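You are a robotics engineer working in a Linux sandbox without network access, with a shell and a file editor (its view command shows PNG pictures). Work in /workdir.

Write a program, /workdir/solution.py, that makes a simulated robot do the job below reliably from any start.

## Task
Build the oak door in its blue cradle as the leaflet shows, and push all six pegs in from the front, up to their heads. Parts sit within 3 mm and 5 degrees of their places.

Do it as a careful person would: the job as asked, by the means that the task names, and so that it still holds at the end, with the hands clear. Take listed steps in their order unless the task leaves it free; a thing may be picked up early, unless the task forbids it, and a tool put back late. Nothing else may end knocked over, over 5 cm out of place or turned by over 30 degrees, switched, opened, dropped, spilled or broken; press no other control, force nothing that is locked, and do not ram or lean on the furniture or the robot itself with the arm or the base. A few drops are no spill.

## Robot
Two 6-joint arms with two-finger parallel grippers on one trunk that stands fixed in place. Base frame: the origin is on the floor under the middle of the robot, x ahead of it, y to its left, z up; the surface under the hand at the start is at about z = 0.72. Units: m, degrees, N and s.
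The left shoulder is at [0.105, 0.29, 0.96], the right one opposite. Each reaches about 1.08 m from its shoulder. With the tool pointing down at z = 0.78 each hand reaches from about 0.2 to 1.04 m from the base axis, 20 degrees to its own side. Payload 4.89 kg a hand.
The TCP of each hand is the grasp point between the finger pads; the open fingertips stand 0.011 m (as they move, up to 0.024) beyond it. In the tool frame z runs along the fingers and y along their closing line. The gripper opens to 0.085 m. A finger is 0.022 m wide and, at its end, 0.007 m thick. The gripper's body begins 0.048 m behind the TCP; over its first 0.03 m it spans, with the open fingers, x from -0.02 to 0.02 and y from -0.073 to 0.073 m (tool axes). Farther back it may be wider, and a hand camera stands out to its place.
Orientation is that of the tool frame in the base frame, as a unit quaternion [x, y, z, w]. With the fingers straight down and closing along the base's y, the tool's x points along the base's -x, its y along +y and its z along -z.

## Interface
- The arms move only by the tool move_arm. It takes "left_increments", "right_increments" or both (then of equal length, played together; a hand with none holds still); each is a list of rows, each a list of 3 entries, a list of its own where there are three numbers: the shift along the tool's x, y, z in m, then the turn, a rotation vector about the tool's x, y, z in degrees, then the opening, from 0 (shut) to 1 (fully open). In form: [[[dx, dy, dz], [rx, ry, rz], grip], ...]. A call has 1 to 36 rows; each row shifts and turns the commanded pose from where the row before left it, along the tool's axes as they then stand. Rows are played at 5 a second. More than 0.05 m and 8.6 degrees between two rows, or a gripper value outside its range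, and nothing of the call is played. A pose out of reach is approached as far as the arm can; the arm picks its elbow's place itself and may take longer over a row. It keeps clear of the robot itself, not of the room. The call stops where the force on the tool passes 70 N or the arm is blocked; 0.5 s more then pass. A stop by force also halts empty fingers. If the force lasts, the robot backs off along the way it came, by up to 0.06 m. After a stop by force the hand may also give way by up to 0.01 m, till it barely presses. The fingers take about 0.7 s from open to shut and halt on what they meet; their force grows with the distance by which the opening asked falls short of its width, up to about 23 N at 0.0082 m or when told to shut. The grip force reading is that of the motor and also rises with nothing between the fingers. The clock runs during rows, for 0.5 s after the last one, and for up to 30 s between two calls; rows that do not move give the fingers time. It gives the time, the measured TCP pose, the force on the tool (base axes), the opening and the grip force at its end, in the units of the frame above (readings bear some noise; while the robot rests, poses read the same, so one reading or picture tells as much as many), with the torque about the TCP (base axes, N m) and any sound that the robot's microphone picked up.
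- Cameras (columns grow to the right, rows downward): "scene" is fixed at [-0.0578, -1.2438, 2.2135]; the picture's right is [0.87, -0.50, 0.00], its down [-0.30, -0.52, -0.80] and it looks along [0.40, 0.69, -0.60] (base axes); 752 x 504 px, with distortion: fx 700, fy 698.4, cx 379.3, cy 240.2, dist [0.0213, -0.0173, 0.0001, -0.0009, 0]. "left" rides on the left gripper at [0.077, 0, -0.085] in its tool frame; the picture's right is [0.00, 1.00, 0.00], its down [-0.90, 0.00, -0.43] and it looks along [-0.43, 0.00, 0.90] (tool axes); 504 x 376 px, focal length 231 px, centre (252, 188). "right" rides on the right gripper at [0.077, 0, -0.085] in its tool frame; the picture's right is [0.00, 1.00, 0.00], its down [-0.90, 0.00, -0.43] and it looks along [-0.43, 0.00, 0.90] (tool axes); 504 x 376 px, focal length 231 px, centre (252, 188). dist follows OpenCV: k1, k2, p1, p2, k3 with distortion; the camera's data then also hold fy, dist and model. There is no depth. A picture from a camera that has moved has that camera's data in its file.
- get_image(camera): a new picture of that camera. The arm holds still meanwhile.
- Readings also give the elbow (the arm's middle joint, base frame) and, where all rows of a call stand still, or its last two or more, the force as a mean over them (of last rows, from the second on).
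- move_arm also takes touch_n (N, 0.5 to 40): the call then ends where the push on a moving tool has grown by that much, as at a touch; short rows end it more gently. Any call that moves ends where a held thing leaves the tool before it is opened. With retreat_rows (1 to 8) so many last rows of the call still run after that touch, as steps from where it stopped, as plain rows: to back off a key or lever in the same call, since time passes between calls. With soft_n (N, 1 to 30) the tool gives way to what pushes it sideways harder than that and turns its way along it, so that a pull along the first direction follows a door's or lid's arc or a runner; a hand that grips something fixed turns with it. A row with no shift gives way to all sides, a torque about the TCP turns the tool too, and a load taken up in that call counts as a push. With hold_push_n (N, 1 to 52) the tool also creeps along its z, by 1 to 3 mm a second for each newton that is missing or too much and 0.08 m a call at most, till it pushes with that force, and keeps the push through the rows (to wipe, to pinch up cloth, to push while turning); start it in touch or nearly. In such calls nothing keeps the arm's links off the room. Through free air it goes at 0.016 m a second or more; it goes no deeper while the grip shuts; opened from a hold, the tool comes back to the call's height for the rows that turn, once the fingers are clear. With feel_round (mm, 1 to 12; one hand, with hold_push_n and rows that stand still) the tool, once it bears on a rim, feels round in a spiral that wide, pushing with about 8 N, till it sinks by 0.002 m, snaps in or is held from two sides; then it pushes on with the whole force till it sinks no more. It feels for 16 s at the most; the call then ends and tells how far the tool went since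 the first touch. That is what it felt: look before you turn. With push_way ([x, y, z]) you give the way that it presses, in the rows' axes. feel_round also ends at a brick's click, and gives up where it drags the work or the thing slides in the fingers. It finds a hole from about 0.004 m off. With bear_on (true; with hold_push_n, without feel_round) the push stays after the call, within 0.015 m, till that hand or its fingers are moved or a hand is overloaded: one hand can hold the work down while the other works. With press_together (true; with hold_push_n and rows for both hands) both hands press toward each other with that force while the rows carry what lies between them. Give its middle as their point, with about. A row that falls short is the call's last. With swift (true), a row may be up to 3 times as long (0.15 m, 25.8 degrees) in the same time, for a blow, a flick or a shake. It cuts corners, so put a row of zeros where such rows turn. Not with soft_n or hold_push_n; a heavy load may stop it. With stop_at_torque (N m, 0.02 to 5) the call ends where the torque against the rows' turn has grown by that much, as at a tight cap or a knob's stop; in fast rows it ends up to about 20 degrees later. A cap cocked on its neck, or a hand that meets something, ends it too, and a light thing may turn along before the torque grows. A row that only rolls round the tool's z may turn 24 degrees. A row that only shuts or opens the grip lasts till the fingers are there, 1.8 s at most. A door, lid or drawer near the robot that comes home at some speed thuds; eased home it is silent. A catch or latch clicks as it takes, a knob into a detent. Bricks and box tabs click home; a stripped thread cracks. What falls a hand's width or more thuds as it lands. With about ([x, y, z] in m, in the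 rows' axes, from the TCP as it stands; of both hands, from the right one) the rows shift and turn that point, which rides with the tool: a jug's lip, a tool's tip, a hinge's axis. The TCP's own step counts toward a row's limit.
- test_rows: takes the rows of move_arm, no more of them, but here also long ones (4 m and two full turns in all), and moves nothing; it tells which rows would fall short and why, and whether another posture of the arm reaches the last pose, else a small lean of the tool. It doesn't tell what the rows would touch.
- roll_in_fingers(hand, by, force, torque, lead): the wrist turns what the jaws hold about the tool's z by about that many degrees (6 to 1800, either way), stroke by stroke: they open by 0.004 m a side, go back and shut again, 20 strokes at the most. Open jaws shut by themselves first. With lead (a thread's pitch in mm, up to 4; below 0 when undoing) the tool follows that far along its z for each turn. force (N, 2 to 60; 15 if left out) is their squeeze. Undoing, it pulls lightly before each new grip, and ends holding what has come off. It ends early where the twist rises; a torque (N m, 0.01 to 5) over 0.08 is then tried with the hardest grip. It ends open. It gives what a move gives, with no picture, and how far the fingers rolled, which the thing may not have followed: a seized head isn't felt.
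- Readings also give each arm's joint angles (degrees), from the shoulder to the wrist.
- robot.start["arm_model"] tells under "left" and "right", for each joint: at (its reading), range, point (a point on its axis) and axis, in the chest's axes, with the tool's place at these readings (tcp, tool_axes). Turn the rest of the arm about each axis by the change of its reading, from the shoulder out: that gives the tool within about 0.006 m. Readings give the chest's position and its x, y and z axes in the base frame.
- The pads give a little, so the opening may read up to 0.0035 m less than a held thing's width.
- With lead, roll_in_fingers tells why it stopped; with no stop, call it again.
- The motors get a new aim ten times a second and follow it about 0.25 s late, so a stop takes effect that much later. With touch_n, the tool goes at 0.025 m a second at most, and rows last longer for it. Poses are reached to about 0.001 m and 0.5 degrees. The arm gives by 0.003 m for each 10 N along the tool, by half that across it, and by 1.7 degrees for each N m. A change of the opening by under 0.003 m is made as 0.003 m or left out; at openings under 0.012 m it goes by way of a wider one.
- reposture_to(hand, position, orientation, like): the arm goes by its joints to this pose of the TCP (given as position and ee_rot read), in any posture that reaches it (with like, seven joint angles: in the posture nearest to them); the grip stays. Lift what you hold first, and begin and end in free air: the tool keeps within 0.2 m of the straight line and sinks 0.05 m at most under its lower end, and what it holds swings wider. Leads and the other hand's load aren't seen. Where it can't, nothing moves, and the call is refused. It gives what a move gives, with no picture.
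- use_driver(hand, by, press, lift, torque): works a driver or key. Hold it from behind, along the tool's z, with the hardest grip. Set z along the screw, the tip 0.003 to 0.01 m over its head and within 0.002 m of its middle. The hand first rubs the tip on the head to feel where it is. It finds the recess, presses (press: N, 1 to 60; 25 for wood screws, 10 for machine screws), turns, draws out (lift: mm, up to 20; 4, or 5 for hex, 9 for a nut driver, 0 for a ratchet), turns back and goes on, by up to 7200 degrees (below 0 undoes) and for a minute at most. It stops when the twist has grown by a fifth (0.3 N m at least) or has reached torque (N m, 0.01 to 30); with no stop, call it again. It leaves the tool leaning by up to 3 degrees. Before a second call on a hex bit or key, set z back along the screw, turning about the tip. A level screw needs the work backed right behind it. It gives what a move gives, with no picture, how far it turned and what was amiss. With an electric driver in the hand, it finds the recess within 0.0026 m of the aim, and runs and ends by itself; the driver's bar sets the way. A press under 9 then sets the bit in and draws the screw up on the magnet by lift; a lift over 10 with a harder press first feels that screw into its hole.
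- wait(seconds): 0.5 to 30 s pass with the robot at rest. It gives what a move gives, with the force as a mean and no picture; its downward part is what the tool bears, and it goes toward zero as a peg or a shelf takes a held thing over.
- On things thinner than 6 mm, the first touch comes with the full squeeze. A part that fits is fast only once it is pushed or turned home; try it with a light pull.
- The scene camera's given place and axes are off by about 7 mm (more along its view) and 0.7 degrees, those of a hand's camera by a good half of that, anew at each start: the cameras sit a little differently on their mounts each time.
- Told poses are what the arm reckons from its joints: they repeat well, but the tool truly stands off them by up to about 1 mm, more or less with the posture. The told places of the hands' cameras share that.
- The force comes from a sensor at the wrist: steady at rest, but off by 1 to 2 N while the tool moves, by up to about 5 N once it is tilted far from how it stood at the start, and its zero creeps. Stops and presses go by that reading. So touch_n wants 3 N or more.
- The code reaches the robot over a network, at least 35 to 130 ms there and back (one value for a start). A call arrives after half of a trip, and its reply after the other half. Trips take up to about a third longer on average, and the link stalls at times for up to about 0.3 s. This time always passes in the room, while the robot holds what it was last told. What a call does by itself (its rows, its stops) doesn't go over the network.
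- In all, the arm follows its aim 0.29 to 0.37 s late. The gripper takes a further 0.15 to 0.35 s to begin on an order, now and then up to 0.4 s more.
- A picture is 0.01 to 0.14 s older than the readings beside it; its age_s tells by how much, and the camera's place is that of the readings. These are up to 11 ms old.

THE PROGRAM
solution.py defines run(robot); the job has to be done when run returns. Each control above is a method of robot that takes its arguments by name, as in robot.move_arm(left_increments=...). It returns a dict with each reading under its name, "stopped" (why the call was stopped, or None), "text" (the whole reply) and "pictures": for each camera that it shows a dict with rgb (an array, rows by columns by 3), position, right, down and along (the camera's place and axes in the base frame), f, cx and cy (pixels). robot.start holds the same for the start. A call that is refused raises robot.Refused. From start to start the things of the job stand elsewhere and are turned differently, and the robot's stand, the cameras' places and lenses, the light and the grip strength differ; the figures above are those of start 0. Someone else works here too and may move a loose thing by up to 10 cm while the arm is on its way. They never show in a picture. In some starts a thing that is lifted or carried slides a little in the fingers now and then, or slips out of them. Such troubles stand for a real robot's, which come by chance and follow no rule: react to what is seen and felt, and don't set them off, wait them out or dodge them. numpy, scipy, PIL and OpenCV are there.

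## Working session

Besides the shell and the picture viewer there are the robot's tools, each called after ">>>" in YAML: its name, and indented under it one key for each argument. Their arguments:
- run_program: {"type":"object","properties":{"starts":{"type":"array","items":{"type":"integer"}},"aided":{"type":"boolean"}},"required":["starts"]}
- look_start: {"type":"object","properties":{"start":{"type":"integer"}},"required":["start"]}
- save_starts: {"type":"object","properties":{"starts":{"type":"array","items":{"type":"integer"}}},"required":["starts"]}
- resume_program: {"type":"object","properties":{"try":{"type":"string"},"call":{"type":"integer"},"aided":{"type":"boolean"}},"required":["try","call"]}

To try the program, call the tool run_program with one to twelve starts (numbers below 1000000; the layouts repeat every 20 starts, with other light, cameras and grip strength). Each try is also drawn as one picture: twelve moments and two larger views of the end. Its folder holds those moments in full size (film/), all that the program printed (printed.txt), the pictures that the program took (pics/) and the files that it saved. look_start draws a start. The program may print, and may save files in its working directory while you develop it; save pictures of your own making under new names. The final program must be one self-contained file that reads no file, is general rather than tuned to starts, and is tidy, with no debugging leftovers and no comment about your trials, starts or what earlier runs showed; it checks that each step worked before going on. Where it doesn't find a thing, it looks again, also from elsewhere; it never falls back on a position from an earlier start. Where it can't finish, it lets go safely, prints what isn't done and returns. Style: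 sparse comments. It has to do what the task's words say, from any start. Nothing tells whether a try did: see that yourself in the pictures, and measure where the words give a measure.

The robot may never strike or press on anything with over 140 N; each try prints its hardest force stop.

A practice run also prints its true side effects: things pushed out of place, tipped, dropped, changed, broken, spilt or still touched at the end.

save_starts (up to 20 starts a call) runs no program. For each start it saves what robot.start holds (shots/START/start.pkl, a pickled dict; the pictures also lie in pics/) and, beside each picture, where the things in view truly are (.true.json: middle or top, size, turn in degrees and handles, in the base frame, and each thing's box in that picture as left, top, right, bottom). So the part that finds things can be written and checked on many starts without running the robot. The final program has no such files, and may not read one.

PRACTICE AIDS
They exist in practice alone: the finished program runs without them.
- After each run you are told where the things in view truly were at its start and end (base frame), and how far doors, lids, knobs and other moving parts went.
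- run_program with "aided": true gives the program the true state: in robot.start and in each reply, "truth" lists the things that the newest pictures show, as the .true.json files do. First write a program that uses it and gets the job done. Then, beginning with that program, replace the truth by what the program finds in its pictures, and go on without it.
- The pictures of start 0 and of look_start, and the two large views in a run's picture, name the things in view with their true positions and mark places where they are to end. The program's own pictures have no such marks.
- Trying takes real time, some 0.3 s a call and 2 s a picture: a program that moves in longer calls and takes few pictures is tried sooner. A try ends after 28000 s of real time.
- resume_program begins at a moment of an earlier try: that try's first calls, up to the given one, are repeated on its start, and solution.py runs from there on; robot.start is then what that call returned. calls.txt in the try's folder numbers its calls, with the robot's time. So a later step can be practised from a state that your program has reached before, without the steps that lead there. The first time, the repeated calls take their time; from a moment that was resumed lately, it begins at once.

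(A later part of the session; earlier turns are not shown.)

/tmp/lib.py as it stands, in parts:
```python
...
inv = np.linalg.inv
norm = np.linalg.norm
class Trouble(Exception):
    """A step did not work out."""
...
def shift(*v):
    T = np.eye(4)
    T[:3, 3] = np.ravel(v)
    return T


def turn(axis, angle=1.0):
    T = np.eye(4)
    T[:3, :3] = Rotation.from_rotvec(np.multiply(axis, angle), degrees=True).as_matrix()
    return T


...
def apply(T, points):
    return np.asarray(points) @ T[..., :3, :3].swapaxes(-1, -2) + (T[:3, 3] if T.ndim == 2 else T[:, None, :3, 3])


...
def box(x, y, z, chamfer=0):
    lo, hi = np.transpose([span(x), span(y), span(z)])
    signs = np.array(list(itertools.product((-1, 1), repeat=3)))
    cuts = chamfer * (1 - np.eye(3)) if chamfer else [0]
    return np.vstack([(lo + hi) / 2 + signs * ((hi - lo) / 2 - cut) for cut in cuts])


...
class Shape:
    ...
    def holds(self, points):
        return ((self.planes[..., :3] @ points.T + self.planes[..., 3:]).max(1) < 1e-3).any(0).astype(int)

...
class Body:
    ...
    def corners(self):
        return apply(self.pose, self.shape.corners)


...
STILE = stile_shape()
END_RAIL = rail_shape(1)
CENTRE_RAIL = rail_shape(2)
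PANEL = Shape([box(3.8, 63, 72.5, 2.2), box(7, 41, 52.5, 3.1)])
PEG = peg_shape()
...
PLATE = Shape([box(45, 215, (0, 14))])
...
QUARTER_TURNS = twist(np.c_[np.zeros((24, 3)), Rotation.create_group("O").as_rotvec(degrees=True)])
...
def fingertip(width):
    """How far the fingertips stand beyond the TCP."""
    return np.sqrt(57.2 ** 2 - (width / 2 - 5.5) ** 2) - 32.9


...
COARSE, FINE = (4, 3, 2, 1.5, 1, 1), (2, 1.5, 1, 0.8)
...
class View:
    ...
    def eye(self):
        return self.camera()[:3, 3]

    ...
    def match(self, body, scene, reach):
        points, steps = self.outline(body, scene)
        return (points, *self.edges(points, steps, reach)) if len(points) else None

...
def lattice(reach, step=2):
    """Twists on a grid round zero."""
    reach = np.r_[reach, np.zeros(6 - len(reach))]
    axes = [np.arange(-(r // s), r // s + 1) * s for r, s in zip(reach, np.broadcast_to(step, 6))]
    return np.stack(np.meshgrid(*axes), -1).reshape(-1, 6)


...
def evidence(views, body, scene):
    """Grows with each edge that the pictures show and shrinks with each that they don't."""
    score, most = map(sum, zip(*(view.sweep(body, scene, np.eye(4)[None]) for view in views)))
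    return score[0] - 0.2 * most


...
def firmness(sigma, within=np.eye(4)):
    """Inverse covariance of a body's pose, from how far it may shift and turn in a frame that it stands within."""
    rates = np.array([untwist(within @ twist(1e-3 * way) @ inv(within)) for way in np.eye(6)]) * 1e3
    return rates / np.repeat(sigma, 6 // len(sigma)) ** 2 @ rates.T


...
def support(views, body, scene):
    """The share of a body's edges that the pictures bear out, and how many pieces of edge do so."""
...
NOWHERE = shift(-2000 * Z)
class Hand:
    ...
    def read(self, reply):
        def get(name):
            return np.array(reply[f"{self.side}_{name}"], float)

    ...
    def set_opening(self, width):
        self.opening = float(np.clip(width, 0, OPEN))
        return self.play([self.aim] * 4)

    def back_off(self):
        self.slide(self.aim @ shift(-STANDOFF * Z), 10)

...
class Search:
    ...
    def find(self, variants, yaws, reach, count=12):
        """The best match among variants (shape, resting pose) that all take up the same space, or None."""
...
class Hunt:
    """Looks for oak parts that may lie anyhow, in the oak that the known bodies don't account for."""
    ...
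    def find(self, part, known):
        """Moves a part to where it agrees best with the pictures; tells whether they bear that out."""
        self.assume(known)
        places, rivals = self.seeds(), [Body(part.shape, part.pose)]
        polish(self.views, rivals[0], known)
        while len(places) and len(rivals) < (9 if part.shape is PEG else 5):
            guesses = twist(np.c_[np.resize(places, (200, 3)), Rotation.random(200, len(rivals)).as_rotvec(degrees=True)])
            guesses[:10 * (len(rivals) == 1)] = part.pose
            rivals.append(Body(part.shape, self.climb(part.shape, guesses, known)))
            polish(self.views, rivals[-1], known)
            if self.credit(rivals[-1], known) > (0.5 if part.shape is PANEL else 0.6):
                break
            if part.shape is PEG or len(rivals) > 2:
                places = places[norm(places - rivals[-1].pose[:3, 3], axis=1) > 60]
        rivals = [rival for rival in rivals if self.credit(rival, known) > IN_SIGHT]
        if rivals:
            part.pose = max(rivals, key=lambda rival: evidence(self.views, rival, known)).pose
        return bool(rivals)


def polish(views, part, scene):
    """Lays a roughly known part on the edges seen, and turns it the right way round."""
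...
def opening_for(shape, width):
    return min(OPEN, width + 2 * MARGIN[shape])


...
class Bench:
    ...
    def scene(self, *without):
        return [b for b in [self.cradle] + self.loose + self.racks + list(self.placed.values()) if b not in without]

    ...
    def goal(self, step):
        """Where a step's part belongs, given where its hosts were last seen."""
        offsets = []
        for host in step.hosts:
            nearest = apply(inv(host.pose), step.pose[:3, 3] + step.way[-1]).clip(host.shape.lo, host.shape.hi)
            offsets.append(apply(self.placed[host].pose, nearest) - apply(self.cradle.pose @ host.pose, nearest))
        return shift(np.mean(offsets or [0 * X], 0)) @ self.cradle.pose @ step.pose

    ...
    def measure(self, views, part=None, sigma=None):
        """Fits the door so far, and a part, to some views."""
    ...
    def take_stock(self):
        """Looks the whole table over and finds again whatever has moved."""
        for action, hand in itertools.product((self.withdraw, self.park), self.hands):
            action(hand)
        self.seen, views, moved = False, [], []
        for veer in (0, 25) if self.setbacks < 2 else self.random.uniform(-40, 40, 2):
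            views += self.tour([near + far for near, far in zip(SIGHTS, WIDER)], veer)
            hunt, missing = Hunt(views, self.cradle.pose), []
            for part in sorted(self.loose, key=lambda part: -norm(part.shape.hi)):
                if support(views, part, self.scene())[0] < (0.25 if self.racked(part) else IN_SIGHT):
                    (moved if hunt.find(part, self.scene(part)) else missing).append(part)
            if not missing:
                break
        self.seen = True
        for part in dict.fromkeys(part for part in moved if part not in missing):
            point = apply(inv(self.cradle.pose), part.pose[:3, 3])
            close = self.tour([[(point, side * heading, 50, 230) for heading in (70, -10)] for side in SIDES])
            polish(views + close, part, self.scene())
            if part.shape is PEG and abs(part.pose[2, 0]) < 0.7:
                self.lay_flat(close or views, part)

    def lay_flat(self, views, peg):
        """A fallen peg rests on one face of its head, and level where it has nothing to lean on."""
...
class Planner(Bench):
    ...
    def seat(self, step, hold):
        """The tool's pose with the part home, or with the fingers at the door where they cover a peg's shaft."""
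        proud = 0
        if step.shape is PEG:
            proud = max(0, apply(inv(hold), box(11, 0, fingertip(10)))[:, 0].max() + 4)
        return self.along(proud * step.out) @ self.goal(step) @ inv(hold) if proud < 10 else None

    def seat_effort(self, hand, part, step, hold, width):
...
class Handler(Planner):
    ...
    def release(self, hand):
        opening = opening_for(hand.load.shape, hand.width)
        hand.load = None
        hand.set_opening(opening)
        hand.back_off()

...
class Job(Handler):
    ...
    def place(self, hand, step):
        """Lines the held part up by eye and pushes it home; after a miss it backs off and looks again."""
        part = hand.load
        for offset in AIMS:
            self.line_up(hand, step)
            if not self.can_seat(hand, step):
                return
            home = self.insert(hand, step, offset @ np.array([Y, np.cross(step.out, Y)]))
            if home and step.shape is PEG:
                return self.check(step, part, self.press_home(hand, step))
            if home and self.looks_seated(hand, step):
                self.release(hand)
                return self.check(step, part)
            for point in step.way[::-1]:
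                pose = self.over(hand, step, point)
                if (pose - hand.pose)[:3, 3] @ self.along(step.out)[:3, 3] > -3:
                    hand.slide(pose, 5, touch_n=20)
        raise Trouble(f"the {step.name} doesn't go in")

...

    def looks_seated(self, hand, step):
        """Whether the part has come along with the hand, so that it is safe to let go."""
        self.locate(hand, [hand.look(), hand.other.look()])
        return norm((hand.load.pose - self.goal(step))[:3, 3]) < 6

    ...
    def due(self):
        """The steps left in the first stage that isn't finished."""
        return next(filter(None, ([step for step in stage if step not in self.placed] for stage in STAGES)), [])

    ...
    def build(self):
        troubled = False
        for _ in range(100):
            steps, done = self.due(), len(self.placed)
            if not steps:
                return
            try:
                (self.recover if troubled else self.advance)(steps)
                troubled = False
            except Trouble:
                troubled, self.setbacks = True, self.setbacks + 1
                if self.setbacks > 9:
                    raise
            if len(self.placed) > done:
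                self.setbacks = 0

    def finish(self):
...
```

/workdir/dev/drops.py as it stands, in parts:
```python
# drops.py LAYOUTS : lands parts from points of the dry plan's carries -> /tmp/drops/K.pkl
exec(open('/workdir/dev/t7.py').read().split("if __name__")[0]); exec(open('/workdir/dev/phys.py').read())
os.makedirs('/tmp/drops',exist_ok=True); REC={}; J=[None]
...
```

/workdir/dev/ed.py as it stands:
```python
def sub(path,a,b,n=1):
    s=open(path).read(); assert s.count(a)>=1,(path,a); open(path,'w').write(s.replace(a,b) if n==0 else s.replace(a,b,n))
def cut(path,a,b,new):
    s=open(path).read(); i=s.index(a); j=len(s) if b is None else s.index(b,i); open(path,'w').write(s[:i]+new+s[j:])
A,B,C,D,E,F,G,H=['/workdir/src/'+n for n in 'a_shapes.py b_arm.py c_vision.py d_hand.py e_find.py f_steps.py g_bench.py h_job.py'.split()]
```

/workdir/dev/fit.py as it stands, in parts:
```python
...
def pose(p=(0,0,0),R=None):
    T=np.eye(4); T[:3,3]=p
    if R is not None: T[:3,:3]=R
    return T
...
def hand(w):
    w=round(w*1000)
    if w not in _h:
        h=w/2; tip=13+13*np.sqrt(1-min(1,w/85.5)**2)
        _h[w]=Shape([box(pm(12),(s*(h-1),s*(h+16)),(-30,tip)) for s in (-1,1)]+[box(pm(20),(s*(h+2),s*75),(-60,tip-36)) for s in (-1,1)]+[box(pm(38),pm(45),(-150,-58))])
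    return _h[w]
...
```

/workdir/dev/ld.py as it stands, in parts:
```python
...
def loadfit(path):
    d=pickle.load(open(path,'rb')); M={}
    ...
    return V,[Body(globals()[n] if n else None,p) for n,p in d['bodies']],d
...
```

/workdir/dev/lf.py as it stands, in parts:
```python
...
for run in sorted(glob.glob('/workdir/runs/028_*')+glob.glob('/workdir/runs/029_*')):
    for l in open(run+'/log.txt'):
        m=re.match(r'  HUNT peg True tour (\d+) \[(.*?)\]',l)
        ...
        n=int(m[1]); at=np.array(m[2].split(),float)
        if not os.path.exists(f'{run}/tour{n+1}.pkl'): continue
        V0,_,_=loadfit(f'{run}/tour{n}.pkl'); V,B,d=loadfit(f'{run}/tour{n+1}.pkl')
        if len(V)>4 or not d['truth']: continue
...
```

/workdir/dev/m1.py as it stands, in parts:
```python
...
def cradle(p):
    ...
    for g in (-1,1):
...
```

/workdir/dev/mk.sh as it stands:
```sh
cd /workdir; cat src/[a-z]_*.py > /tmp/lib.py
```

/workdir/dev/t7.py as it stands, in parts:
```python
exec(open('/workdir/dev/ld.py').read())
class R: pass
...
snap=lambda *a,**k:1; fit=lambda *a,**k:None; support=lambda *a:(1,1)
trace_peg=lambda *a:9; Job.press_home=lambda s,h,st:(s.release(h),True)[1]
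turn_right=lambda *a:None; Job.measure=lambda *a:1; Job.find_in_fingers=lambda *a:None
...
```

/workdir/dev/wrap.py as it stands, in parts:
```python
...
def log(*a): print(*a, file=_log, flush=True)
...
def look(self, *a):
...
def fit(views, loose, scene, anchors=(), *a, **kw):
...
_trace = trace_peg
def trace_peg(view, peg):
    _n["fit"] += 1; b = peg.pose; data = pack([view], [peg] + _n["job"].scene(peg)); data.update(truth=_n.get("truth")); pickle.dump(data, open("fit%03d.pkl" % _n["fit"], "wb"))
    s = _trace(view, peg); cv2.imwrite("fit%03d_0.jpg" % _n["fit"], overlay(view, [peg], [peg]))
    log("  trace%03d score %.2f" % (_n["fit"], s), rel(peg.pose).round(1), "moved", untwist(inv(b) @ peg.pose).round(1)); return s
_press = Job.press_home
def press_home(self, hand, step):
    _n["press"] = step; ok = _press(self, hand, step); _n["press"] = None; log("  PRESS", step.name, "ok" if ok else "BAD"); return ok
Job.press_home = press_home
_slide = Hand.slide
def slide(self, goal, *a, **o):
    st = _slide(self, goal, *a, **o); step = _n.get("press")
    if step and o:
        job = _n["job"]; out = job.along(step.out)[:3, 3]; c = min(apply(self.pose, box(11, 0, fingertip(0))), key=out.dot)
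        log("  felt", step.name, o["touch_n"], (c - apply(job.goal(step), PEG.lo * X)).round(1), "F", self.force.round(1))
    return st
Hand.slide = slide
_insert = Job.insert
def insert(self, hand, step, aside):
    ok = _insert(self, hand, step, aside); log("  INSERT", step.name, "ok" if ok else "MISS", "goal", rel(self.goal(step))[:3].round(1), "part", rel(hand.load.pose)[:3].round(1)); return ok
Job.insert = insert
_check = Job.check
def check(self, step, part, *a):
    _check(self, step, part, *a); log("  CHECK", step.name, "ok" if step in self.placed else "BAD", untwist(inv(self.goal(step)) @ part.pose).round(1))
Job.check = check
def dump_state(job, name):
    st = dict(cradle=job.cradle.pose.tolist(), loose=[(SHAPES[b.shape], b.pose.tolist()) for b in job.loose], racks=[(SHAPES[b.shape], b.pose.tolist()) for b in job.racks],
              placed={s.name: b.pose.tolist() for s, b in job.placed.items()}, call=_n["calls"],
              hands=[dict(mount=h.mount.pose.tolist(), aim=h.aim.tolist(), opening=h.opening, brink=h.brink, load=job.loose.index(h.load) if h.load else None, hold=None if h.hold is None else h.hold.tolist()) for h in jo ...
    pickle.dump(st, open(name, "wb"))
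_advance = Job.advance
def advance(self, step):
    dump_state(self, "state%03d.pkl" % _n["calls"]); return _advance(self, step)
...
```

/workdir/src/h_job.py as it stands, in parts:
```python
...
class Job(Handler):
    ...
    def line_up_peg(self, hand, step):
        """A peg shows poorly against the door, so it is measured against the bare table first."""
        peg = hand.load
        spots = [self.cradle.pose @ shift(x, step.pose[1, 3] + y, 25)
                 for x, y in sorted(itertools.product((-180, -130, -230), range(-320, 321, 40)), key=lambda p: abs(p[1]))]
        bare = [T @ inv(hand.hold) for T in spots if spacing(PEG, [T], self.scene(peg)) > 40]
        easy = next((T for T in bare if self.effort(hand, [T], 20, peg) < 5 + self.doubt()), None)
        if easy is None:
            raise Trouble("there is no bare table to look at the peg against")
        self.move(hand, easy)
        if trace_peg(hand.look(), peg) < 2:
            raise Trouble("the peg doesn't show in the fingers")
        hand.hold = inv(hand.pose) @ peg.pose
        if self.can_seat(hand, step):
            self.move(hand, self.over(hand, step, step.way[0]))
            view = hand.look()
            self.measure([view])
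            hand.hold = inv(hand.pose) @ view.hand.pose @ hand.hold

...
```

```bash
cd /workdir && export OMP_NUM_THREADS=1 OPENBLAS_NUM_THREADS=1 && cat > /tmp/e3.py <<'EOF'
exec(open('/workdir/dev/ed.py').read())
cut(G,'''            if part.shape is PEG and abs(part.pose[2, 0]) < 0.7:''',None,'''            lay_flat(close or views, part, self.scene(part), self.cradle.pose)
''')
sub(E,'''def trace_peg(view''','''def lay_flat(views, part, scene, table):
    """Most fallen parts rest on a face, so each such lie is tried, and kept unless the pictures speak against it."""
    shape, local = part.shape, inv(table) @ part.pose
    length = np.eye(3)[shape.hi.argmax()]
    along, size = local[:3, :3] @ length, norm(shape.hi)
    if abs(along[2]) > 0.5 or local[2, 3] > 40:
        return
    floor = 0.5 + 11.6 * PLATE.holds(local[None, :3, 3] * (1, 1, 0))[0]
    place = table @ shift(*local[:2, 3], floor) @ turn(Z, np.degrees(np.arctan2(along[1], along[0])))
    rivals = [Body(shape, place @ shift(-apply(rest, shape.corners)[:, 2].min() * Z) @ rest)
              for rest in QUARTER_TURNS if rest[0, :3] @ length > 0.5]
    reach, turning = min(size / 5, 16), np.degrees(5 / size)
    slides = lattice((reach, reach, 0, 0, 0, turning), (reach / 10, reach / 10, 1, 1, 1, turning / 4))
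    for rival in rivals:
        snap(views, rival, scene, slides, place, 0.02)
    flat = max(rivals, key=lambda rival: evidence(views, rival, scene))
    level = firmness((1, 1, 0.2, 0.05, 0.05, turning / 4), inv(place) @ flat.pose)
    fit(views, {flat: level}, scene, reaches=COARSE[2:], arm_error=(0.3, 0.05))
    turn_right(views, flat, scene, 0)
    if evidence(views, flat, scene) > 0.9 * evidence(views, part, scene):
        part.pose = flat.pose


def trace_peg(view''')
sub(E,'''            polish(self.views, rivals[-1], known)
            if self.credit''','''            polish(self.views, rivals[-1], known)
            lay_flat(self.views, rivals[-1], known, self.table)
            if self.credit''')
# pegs are judged by touch
sub(H,'''                return self.check(step, part, self.press_home(hand, step))
''','''                return self.press_home(hand, step)
''')
cut(H,'    def press_home(self','    def looks_seated(','''    def press_home(self, hand, step):
        """Lets go of a peg in its hole, presses on it with the shut fingertips and counts it if it feels home."""
        peg, hand.load, out = hand.load, None, self.along(step.out)[:3, 3]
        hand.set_opening(opening_for(PEG, hand.width))
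        corner = min(apply(hand.aim, box(11, 0, fingertip(0))), key=out.dot)
        home = shift(apply(self.goal(step), PEG.lo * X) - corner) @ hand.aim
        hand.slide(shift(16 * out) @ home, 6)
        hand.set_opening(0)
        for force in (14, 24):
            hand.slide(shift(-(10 + step.sway) * out) @ home, 2.5, touch_n=force)
            # The fingertips' round corners sink in a little.
            proud = out @ (hand.pose - home)[:3, 3] + step.sway + 1.5
            if proud < 2.5:
                break
        hand.slide(shift(12 * out) @ home, 4)
        hand.back_off()
        peg.pose = shift(proud * out) @ self.goal(step) if proud > -4 else NOWHERE
        if proud <= -4:
            raise Trouble(f"the {step.name} isn't in its hole")
        if proud < 2.5:
            self.count(step, peg)

''')
cut(H,'    def check(self, step, part','    def advance(','''    def check(self, step, part):
        """Counts a step as done if its part shows in its seat."""
        part.pose, views = self.goal(step), [hand.look() for hand in self.hands]
        snap(views, part, self.scene(), np.outer(range(-1, 16), np.r_[step.out, 0, 0, 0]), self.cradle.pose, 0.02)
        if self.measure(views, part, (2, 0.6)) < 0.25:
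            raise Trouble(f"the {step.name} doesn't show in its place")
        turn_right(views, part, self.scene())
        off = (part.corners() - apply(self.goal(step), part.shape.corners)) @ self.cradle.pose[:3, :3]
        if (off @ step.out).max() < (4.5 if step.shape is PANEL else 2) and abs(off).max() < 5:
            self.count(step, part)

    def count(self, step, part):
        self.loose.remove(part)
        self.placed[step], self.setbacks = part, 0

''')
sub(H,'''            steps, done = self.due(), len(self.placed)
''','''            steps = self.due()
''')
sub(H,'''            if len(self.placed) > done:
                self.setbacks = 0
''','')
sub(H,'''        proud = 0
        if step.shape is PEG:
            proud = max(0, apply(inv(hold), box(11, 0, fingertip(10)))[:, 0].max() + 4)
        return self.along(proud * step.out) @ self.goal(step) @ inv(hold) if proud < 10 else None
''','''        proud = apply(inv(hold), box(11, 0, fingertip(10)))[:, 0].max() + 4 if step.shape is PEG else 0
        return self.along(max(0, proud) * step.out) @ self.goal(step) @ inv(hold) if -8 < proud < 10 else None
''')
W='/workdir/dev/wrap.py'
sub(W,'''_n["press"] = step; ok = _press(self, hand, step); _n["press"] = None; log("  PRESS", step.name, "ok" if ok else "BAD"); return ok''','''_n["press"] = step
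    try: _press(self, hand, step)
    finally: _n["press"] = None; log("  CHECK", step.name, "ok" if step in self.placed else "BAD")''')
sub('/workdir/dev/t7.py','Job.press_home=lambda s,h,st:(s.release(h),True)[1]','Job.press_home=lambda s,h,st:(s.count(st,h.load),s.release(h))')
EOF
python3 /tmp/e3.py && sh dev/mk.sh && cat > dev/tb2.py <<'EOF'
# hunts recorded in aided runs, against the truth
exec(open('/workdir/dev/ld.py').read())
import re
NAME={'stile':'stile','end':'end','centre':'centre','panel':'panel','peg':'peg'}; SH={'stile':STILE,'end':END_RAIL,'centre':CENTRE_RAIL,'panel':PANEL,'peg':PEG}
cases=[]
for run in sorted(sum((glob.glob(f'/workdir/runs/{p}_*') for p in sys.argv[2].split(',')),[])):
    for l in open(run+'/log.txt'):
        m=re.match(r'  HUNT (\w+) (\w+) tour (\d+) \[(.*?)\]',l)
        if m and os.path.exists(f'{run}/tour{int(m[3])+1}.pkl') and (not cases or cases[-1][:2]!=(run,m[1]) or norm(cases[-1][3]-np.array(m[4].split(),float))>15): cases.append((run,m[1],int(m[3]),np.array(m[4].split(),float),m[2]))
for run,name,n,at,was in cases[int(sys.argv[1])::2]:
    V,B,d=loadfit(f'{run}/tour{n}.pkl'); V2,_,d2=loadfit(f'{run}/tour{n+1}.pkl'); C=B[0].pose
    if not d.get('truth'): continue
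    part=min((b for b in B if b.shape is SH[name]),key=lambda b:support(V,b,B)[0]); K=[b for b in B if b is not part]; t0=time.time()
    ok=Hunt(V,C).find(part,K); t1=time.time()-t0
    T=d['truth']; T=T['things'] if isinstance(T,dict) else T
    t=min((t for t in T if name in t['name']),key=lambda t:norm(apply(inv(C),np.array(t['centre'])*1000)-at)); c=np.array(t['centre'])*1000
    a=part.pose; s0=support(V,part,K)[0]
    if ok and len(V2)<=4: polish(V+V2,part,K); lay_flat(V2,part,K,C)
    print(run[-11:],n,name,was,ok,'true',apply(inv(C),c).round(0),t['tilt'],'err',(a[:3,3]-c).round(1),'->',(part.pose[:3,3]-c).round(1),'up',part.pose[2,:3].round(2),'sup %.2f %.2f %.0fs'%(s0,support(V,part,K)[0],t1),flush=True)
EOF
(python3 dev/tb2.py 0 028,029 > /tmp/o0 2>&1 &); python3 dev/tb2.py 1 028,029 > /tmp/o1 2>&1; sleep 20; cat /tmp/o0 /tmp/o1 | sort | sed 's/  */ /g'
```

```text
028_start44 2 peg True True true [-190. -2. 6.] 180 err [-0.5 0.2 -0.6] -> [-0.2 0. -0.5] up [0. 0. 1.] sup 0.77 0.76 7s
028_start44 4 peg True True true [-195. 176. 6.] 90 err [-1.1 -0.7 -0.6] -> [ 0.1 -0.9 -0.5] up [-0. 1. -0.] sup 0.80 0.70 14s
028_start83 2 end True True true [ -90. -217. 12.] 90 err [-0.9 1. -0.3] -> [-0.6 0.3 -0.3] up [ 1. -0. 0.] sup 0.65 0.65 11s
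028_start83 4 peg True True true [-190. 160. 20.] 90 err [-0.5 0.5 0.1] -> [-0.1 -0.1 0.9] up [1. 0. 0.] sup 0.60 0.59 34s
028_start87 10 peg True True true [-81. -44. 6.] 90 err [-1.1 -1.1 -0.1] -> [-0.6 -0.7 0. ] up [-0. -1. -0.] sup 0.75 0.72 28s
028_start87 12 peg True True true [-162. -190. 6.] 90 err [-0.9 -1.2 -0.1] -> [-0.4 -1. -0. ] up [-0. -1. -0.] sup 0.71 0.69 7s
028_start87 2 stile True True true [-143. 22. 12.] 90 err [-0.9 -1. -0.1] -> [-0.9 -1. -0. ] up [ 1. 0. -0.] sup 0.61 0.60 25s
028_start87 4 end True True true [-48. 158. 72.] 43 err [-0.7 -1.3 -0.1] -> [-0.6 -1. 0.1] up [ 0.68 0. -0.73] sup 0.74 0.74 8s
028_start87 6 panel True True true [-54. -72. 60.] 37 err [-1.5 -1.2 0.5] -> [-1.1 -0.8 0.9] up [0.6 0. 0.8] sup 0.59 0.58 10s
028_start87 8 peg True True true [-168. -7. 6.] 90 err [-0.6 -1.7 -0.1] -> [-0.3 -0.9 -0.1] up [-0. -1. -0.] sup 0.77 0.73 13s
028_start88 2 end True True true [-87. 131. 11.] 90 err [ 0.6 -0.5 0.4] -> [ 0.5 -0.4 0.4] up [1. 0. 0.] sup 0.65 0.65 10s
028_start88 4 centre False False true [-556. 89. 300.] 29 err [ -334. -439. -3020.] -> [ -334. -439. -3020.] up [0. 0. 1.] sup 0.00 0.00 25s
029_start44 2 stile True True true [-141. -2. 12.] 90 err [-1.5 -0.5 -0.4] -> [-1.1 -0.4 -0.3] up [-1. -0. -0.] sup 0.57 0.57 42s
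029_start44 4 stile True True true [-115. 61. 23.] 180 err [-0.7 -0.3 0.2] -> [-0.4 -0.3 0.3] up [ 0. -0. -1.] sup 0.76 0.75 12s
029_start44 6 peg True True true [-161. 160. 6.] 0 err [-0.7 -0. -0.4] -> [-0. -0.2 -0.3] up [-0. 1. -0.] sup 0.79 0.78 7s
029_start83 10 stile True True true [-97. 6. 12.] 90 err [-1.2 -0.2 -0.5] -> [-0.8 -0.4 -0.4] up [-1. -0. 0.] sup 0.80 0.80 12s
029_start83 12 peg False False true [-16. 156. 32.] 90 err [ 8.8 1.5 46.3] -> [ 8.8 1.5 46.3] up [ 0. -0. 1.] sup 0.19 0.19 35s
029_start83 13 peg True False true [-16. 156. 32.] 90 err [ 8.8 1.5 46.3] -> [ 8.8 1.5 46.3] up [ 0. -0. 1.] sup 0.22 0.22 33s
029_start83 2 stile True True true [-81. 5. 23.] 180 err [ 6.5 -0.8 -12.1] -> [ 0.4 -0.4 0.1] up [ 0. -0. -1.] sup 0.55 0.56 38s
029_start87 2 end True True true [-46. 160. 72.] 42 err [-0.6 -1.3 -0.1] -> [-0.6 -1.2 -0.1] up [ 0.67 -0. -0.74] sup 0.72 0.73 9s
029_start87 4 end True True true [-73. 160. 56.] 55 err [ 0. -0.8 0.3] -> [-0.2 -0.8 0.3] up [ 0.82 -0. -0.57] sup 0.70 0.71 9s
029_start91 2 centre True True true [-107. 124. 11.] 90 err [ 0.4 -0.4 0.7] -> [ 0.7 -0.6 0.6] up [-1. -0. -0.] sup 0.71 0.71 10s
029_start91 4 peg True True true [-147. 159. 5.] 0 err [ 0.8 -0.3 0.7] -> [ 0.8 -0.2 0.8] up [-0. 0. -1.] sup 0.81 0.81 7s
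```

```bash
cd /workdir && export OMP_NUM_THREADS=1 OPENBLAS_NUM_THREADS=1 && sed -i 's/            self.move(hand, self.over(hand, step, step.way\[0\]))/            self.carry(hand, self.over(hand, step, step.way[0]))/' src/h_job.py && sh dev/dev.sh && cat dev/phys.py | head -60
```

```text
# rough penalty physics, only to get plausible resting poses (cradle frame, mm)
def surface(shape,sp=9):
    P=[]
    for lo,hi in shape.bounds:
        ax=[np.linspace(a,b,int((b-a)//sp)+2) for a,b in zip(lo,hi)]
        g=np.array(list(itertools.product(*ax))); P.append(g[((g==lo)|(g==hi)).any(1)])
    return np.vstack(P)
def settle_many(shape,poses,vel,bodies,rng,T=1.6,dt=6e-4,mu=.5):
    boxes=[(b.pose,lo,hi) for b in bodies if b.pose[2,3]>-500 for lo,hi in b.shape.bounds]
    g0=np.array([-420,-640,-20.]); n=np.array([150,210,80]); G=g0+6*np.indices(n).reshape(3,-1).T
    best=np.full(len(G),1e9); idx=np.zeros(len(G),int)
    for i,(B,lo,hi) in enumerate(boxes):
        a=apply(B,box(*zip(lo,hi))); m=np.flatnonzero(((G>a.min(0)-14)&(G<a.max(0)+14)).all(1))
        L=apply(inv(B),G[m]); o=np.maximum(lo-L,L-hi); d=np.sqrt((o.clip(0)**2).sum(1))+o.max(1).clip(None,0)
        k=d<best[m]; best[m[k]]=d[k]; idx[m[k]]=i
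    BR=np.array([b[0][:3,:3] for b in boxes]); Bt=np.array([b[0][:3,3] for b in boxes]); LO=np.array([b[1] for b in boxes]); HI=np.array([b[2] for b in boxes])
    com=np.array([-5.2,0,0])*(shape is PEG); P=surface(shape,4 if shape is PEG else 9 if shape is PANEL else 12)-com; e=(shape.hi-shape.lo)**2; I=(e.sum()-e)/12*(.7 if shape is not STILE else 1)
    R=poses[:,:3,:3].copy(); x=poses[:,:3,3]+R@com; v=vel+rng.normal(size=vel.shape)*25; w=rng.normal(size=vel.shape)*.8; N=len(x)
    for s in range(int(T/dt)):
        r=P@R.swapaxes(1,2); p=r+x[:,None]
        c=np.clip(np.rint((p-g0)/6).astype(int),0,n-1); f=(c[...,0]*n[1]+c[...,1])*n[2]+c[...,2]
        i,j=np.nonzero(best[f]<5.5); b=idx[f[i,j]]
        L=np.einsum('nij,ni->nj',BR[b],p[i,j]-Bt[b]); o=np.maximum(LO[b]-L,L-HI[b]); k=o.max(1)<0
        i,j,b,L,o=i[k],j[k],b[k],L[k],o[k]; a=o.argmax(1); ar=np.arange(len(a)); dep=-o[ar,a]
        nn=BR[b,:,a]*np.sign(L[ar,a]-(LO[b]+HI[b])[ar,a]/2)[:,None]
        ti,tj=np.nonzero((p[...,2]<0)&(p[...,2]>-15)&(abs(p[...,0])<335)&(abs(p[...,1])<560))
        i,j,dep,nn=np.r_[i,ti],np.r_[j,tj],np.r_[dep,-p[ti,tj,2]],np.r_[nn,np.tile(Z,(len(ti),1))]
        cnt=np.bincount(i,minlength=N)[i]; rr=r[i,j]; u=v[i]+np.cross(w[i],rr); un=(u*nn).sum(1); ut=u-un[:,None]*nn
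        fn=np.clip(3e4*np.minimum(dep,4)-170*un,0,None)/cnt
        F=fn[:,None]*nn-ut*np.minimum(mu*fn/(norm(ut,axis=1)+1e-6),350/cnt)[:,None]; M=np.cross(rr,F)
        Fs=np.stack([np.bincount(i,F[:,k],N) for k in range(3)],1); Ms=np.stack([np.bincount(i,M[:,k],N) for k in range(3)],1)
        v+=dt*(Fs-9810*Z); w+=dt*np.einsum('nij,nj->ni',R,np.einsum('nij,ni->nj',R,Ms)/I); w*=1-dt*.5
        v[x[:,2]<-100]=0
        x+=dt*v; R=Rotation.from_rotvec(w*dt).as_matrix()@R
    out=np.tile(np.eye(4),(N,1,1)); out[:,:3,:3]=R; out[:,:3,3]=x-R@com
    return out
EASEL=Shape([box(4,190,(0,280))],edged=0)
def world_bodies(job,part):
    return [Body(b.shape,inv(job.cradle.pose)@b.pose) for b in job.scene(part)]+[Body(EASEL,shift(100,-210,0)@turn(Y,25))]
```

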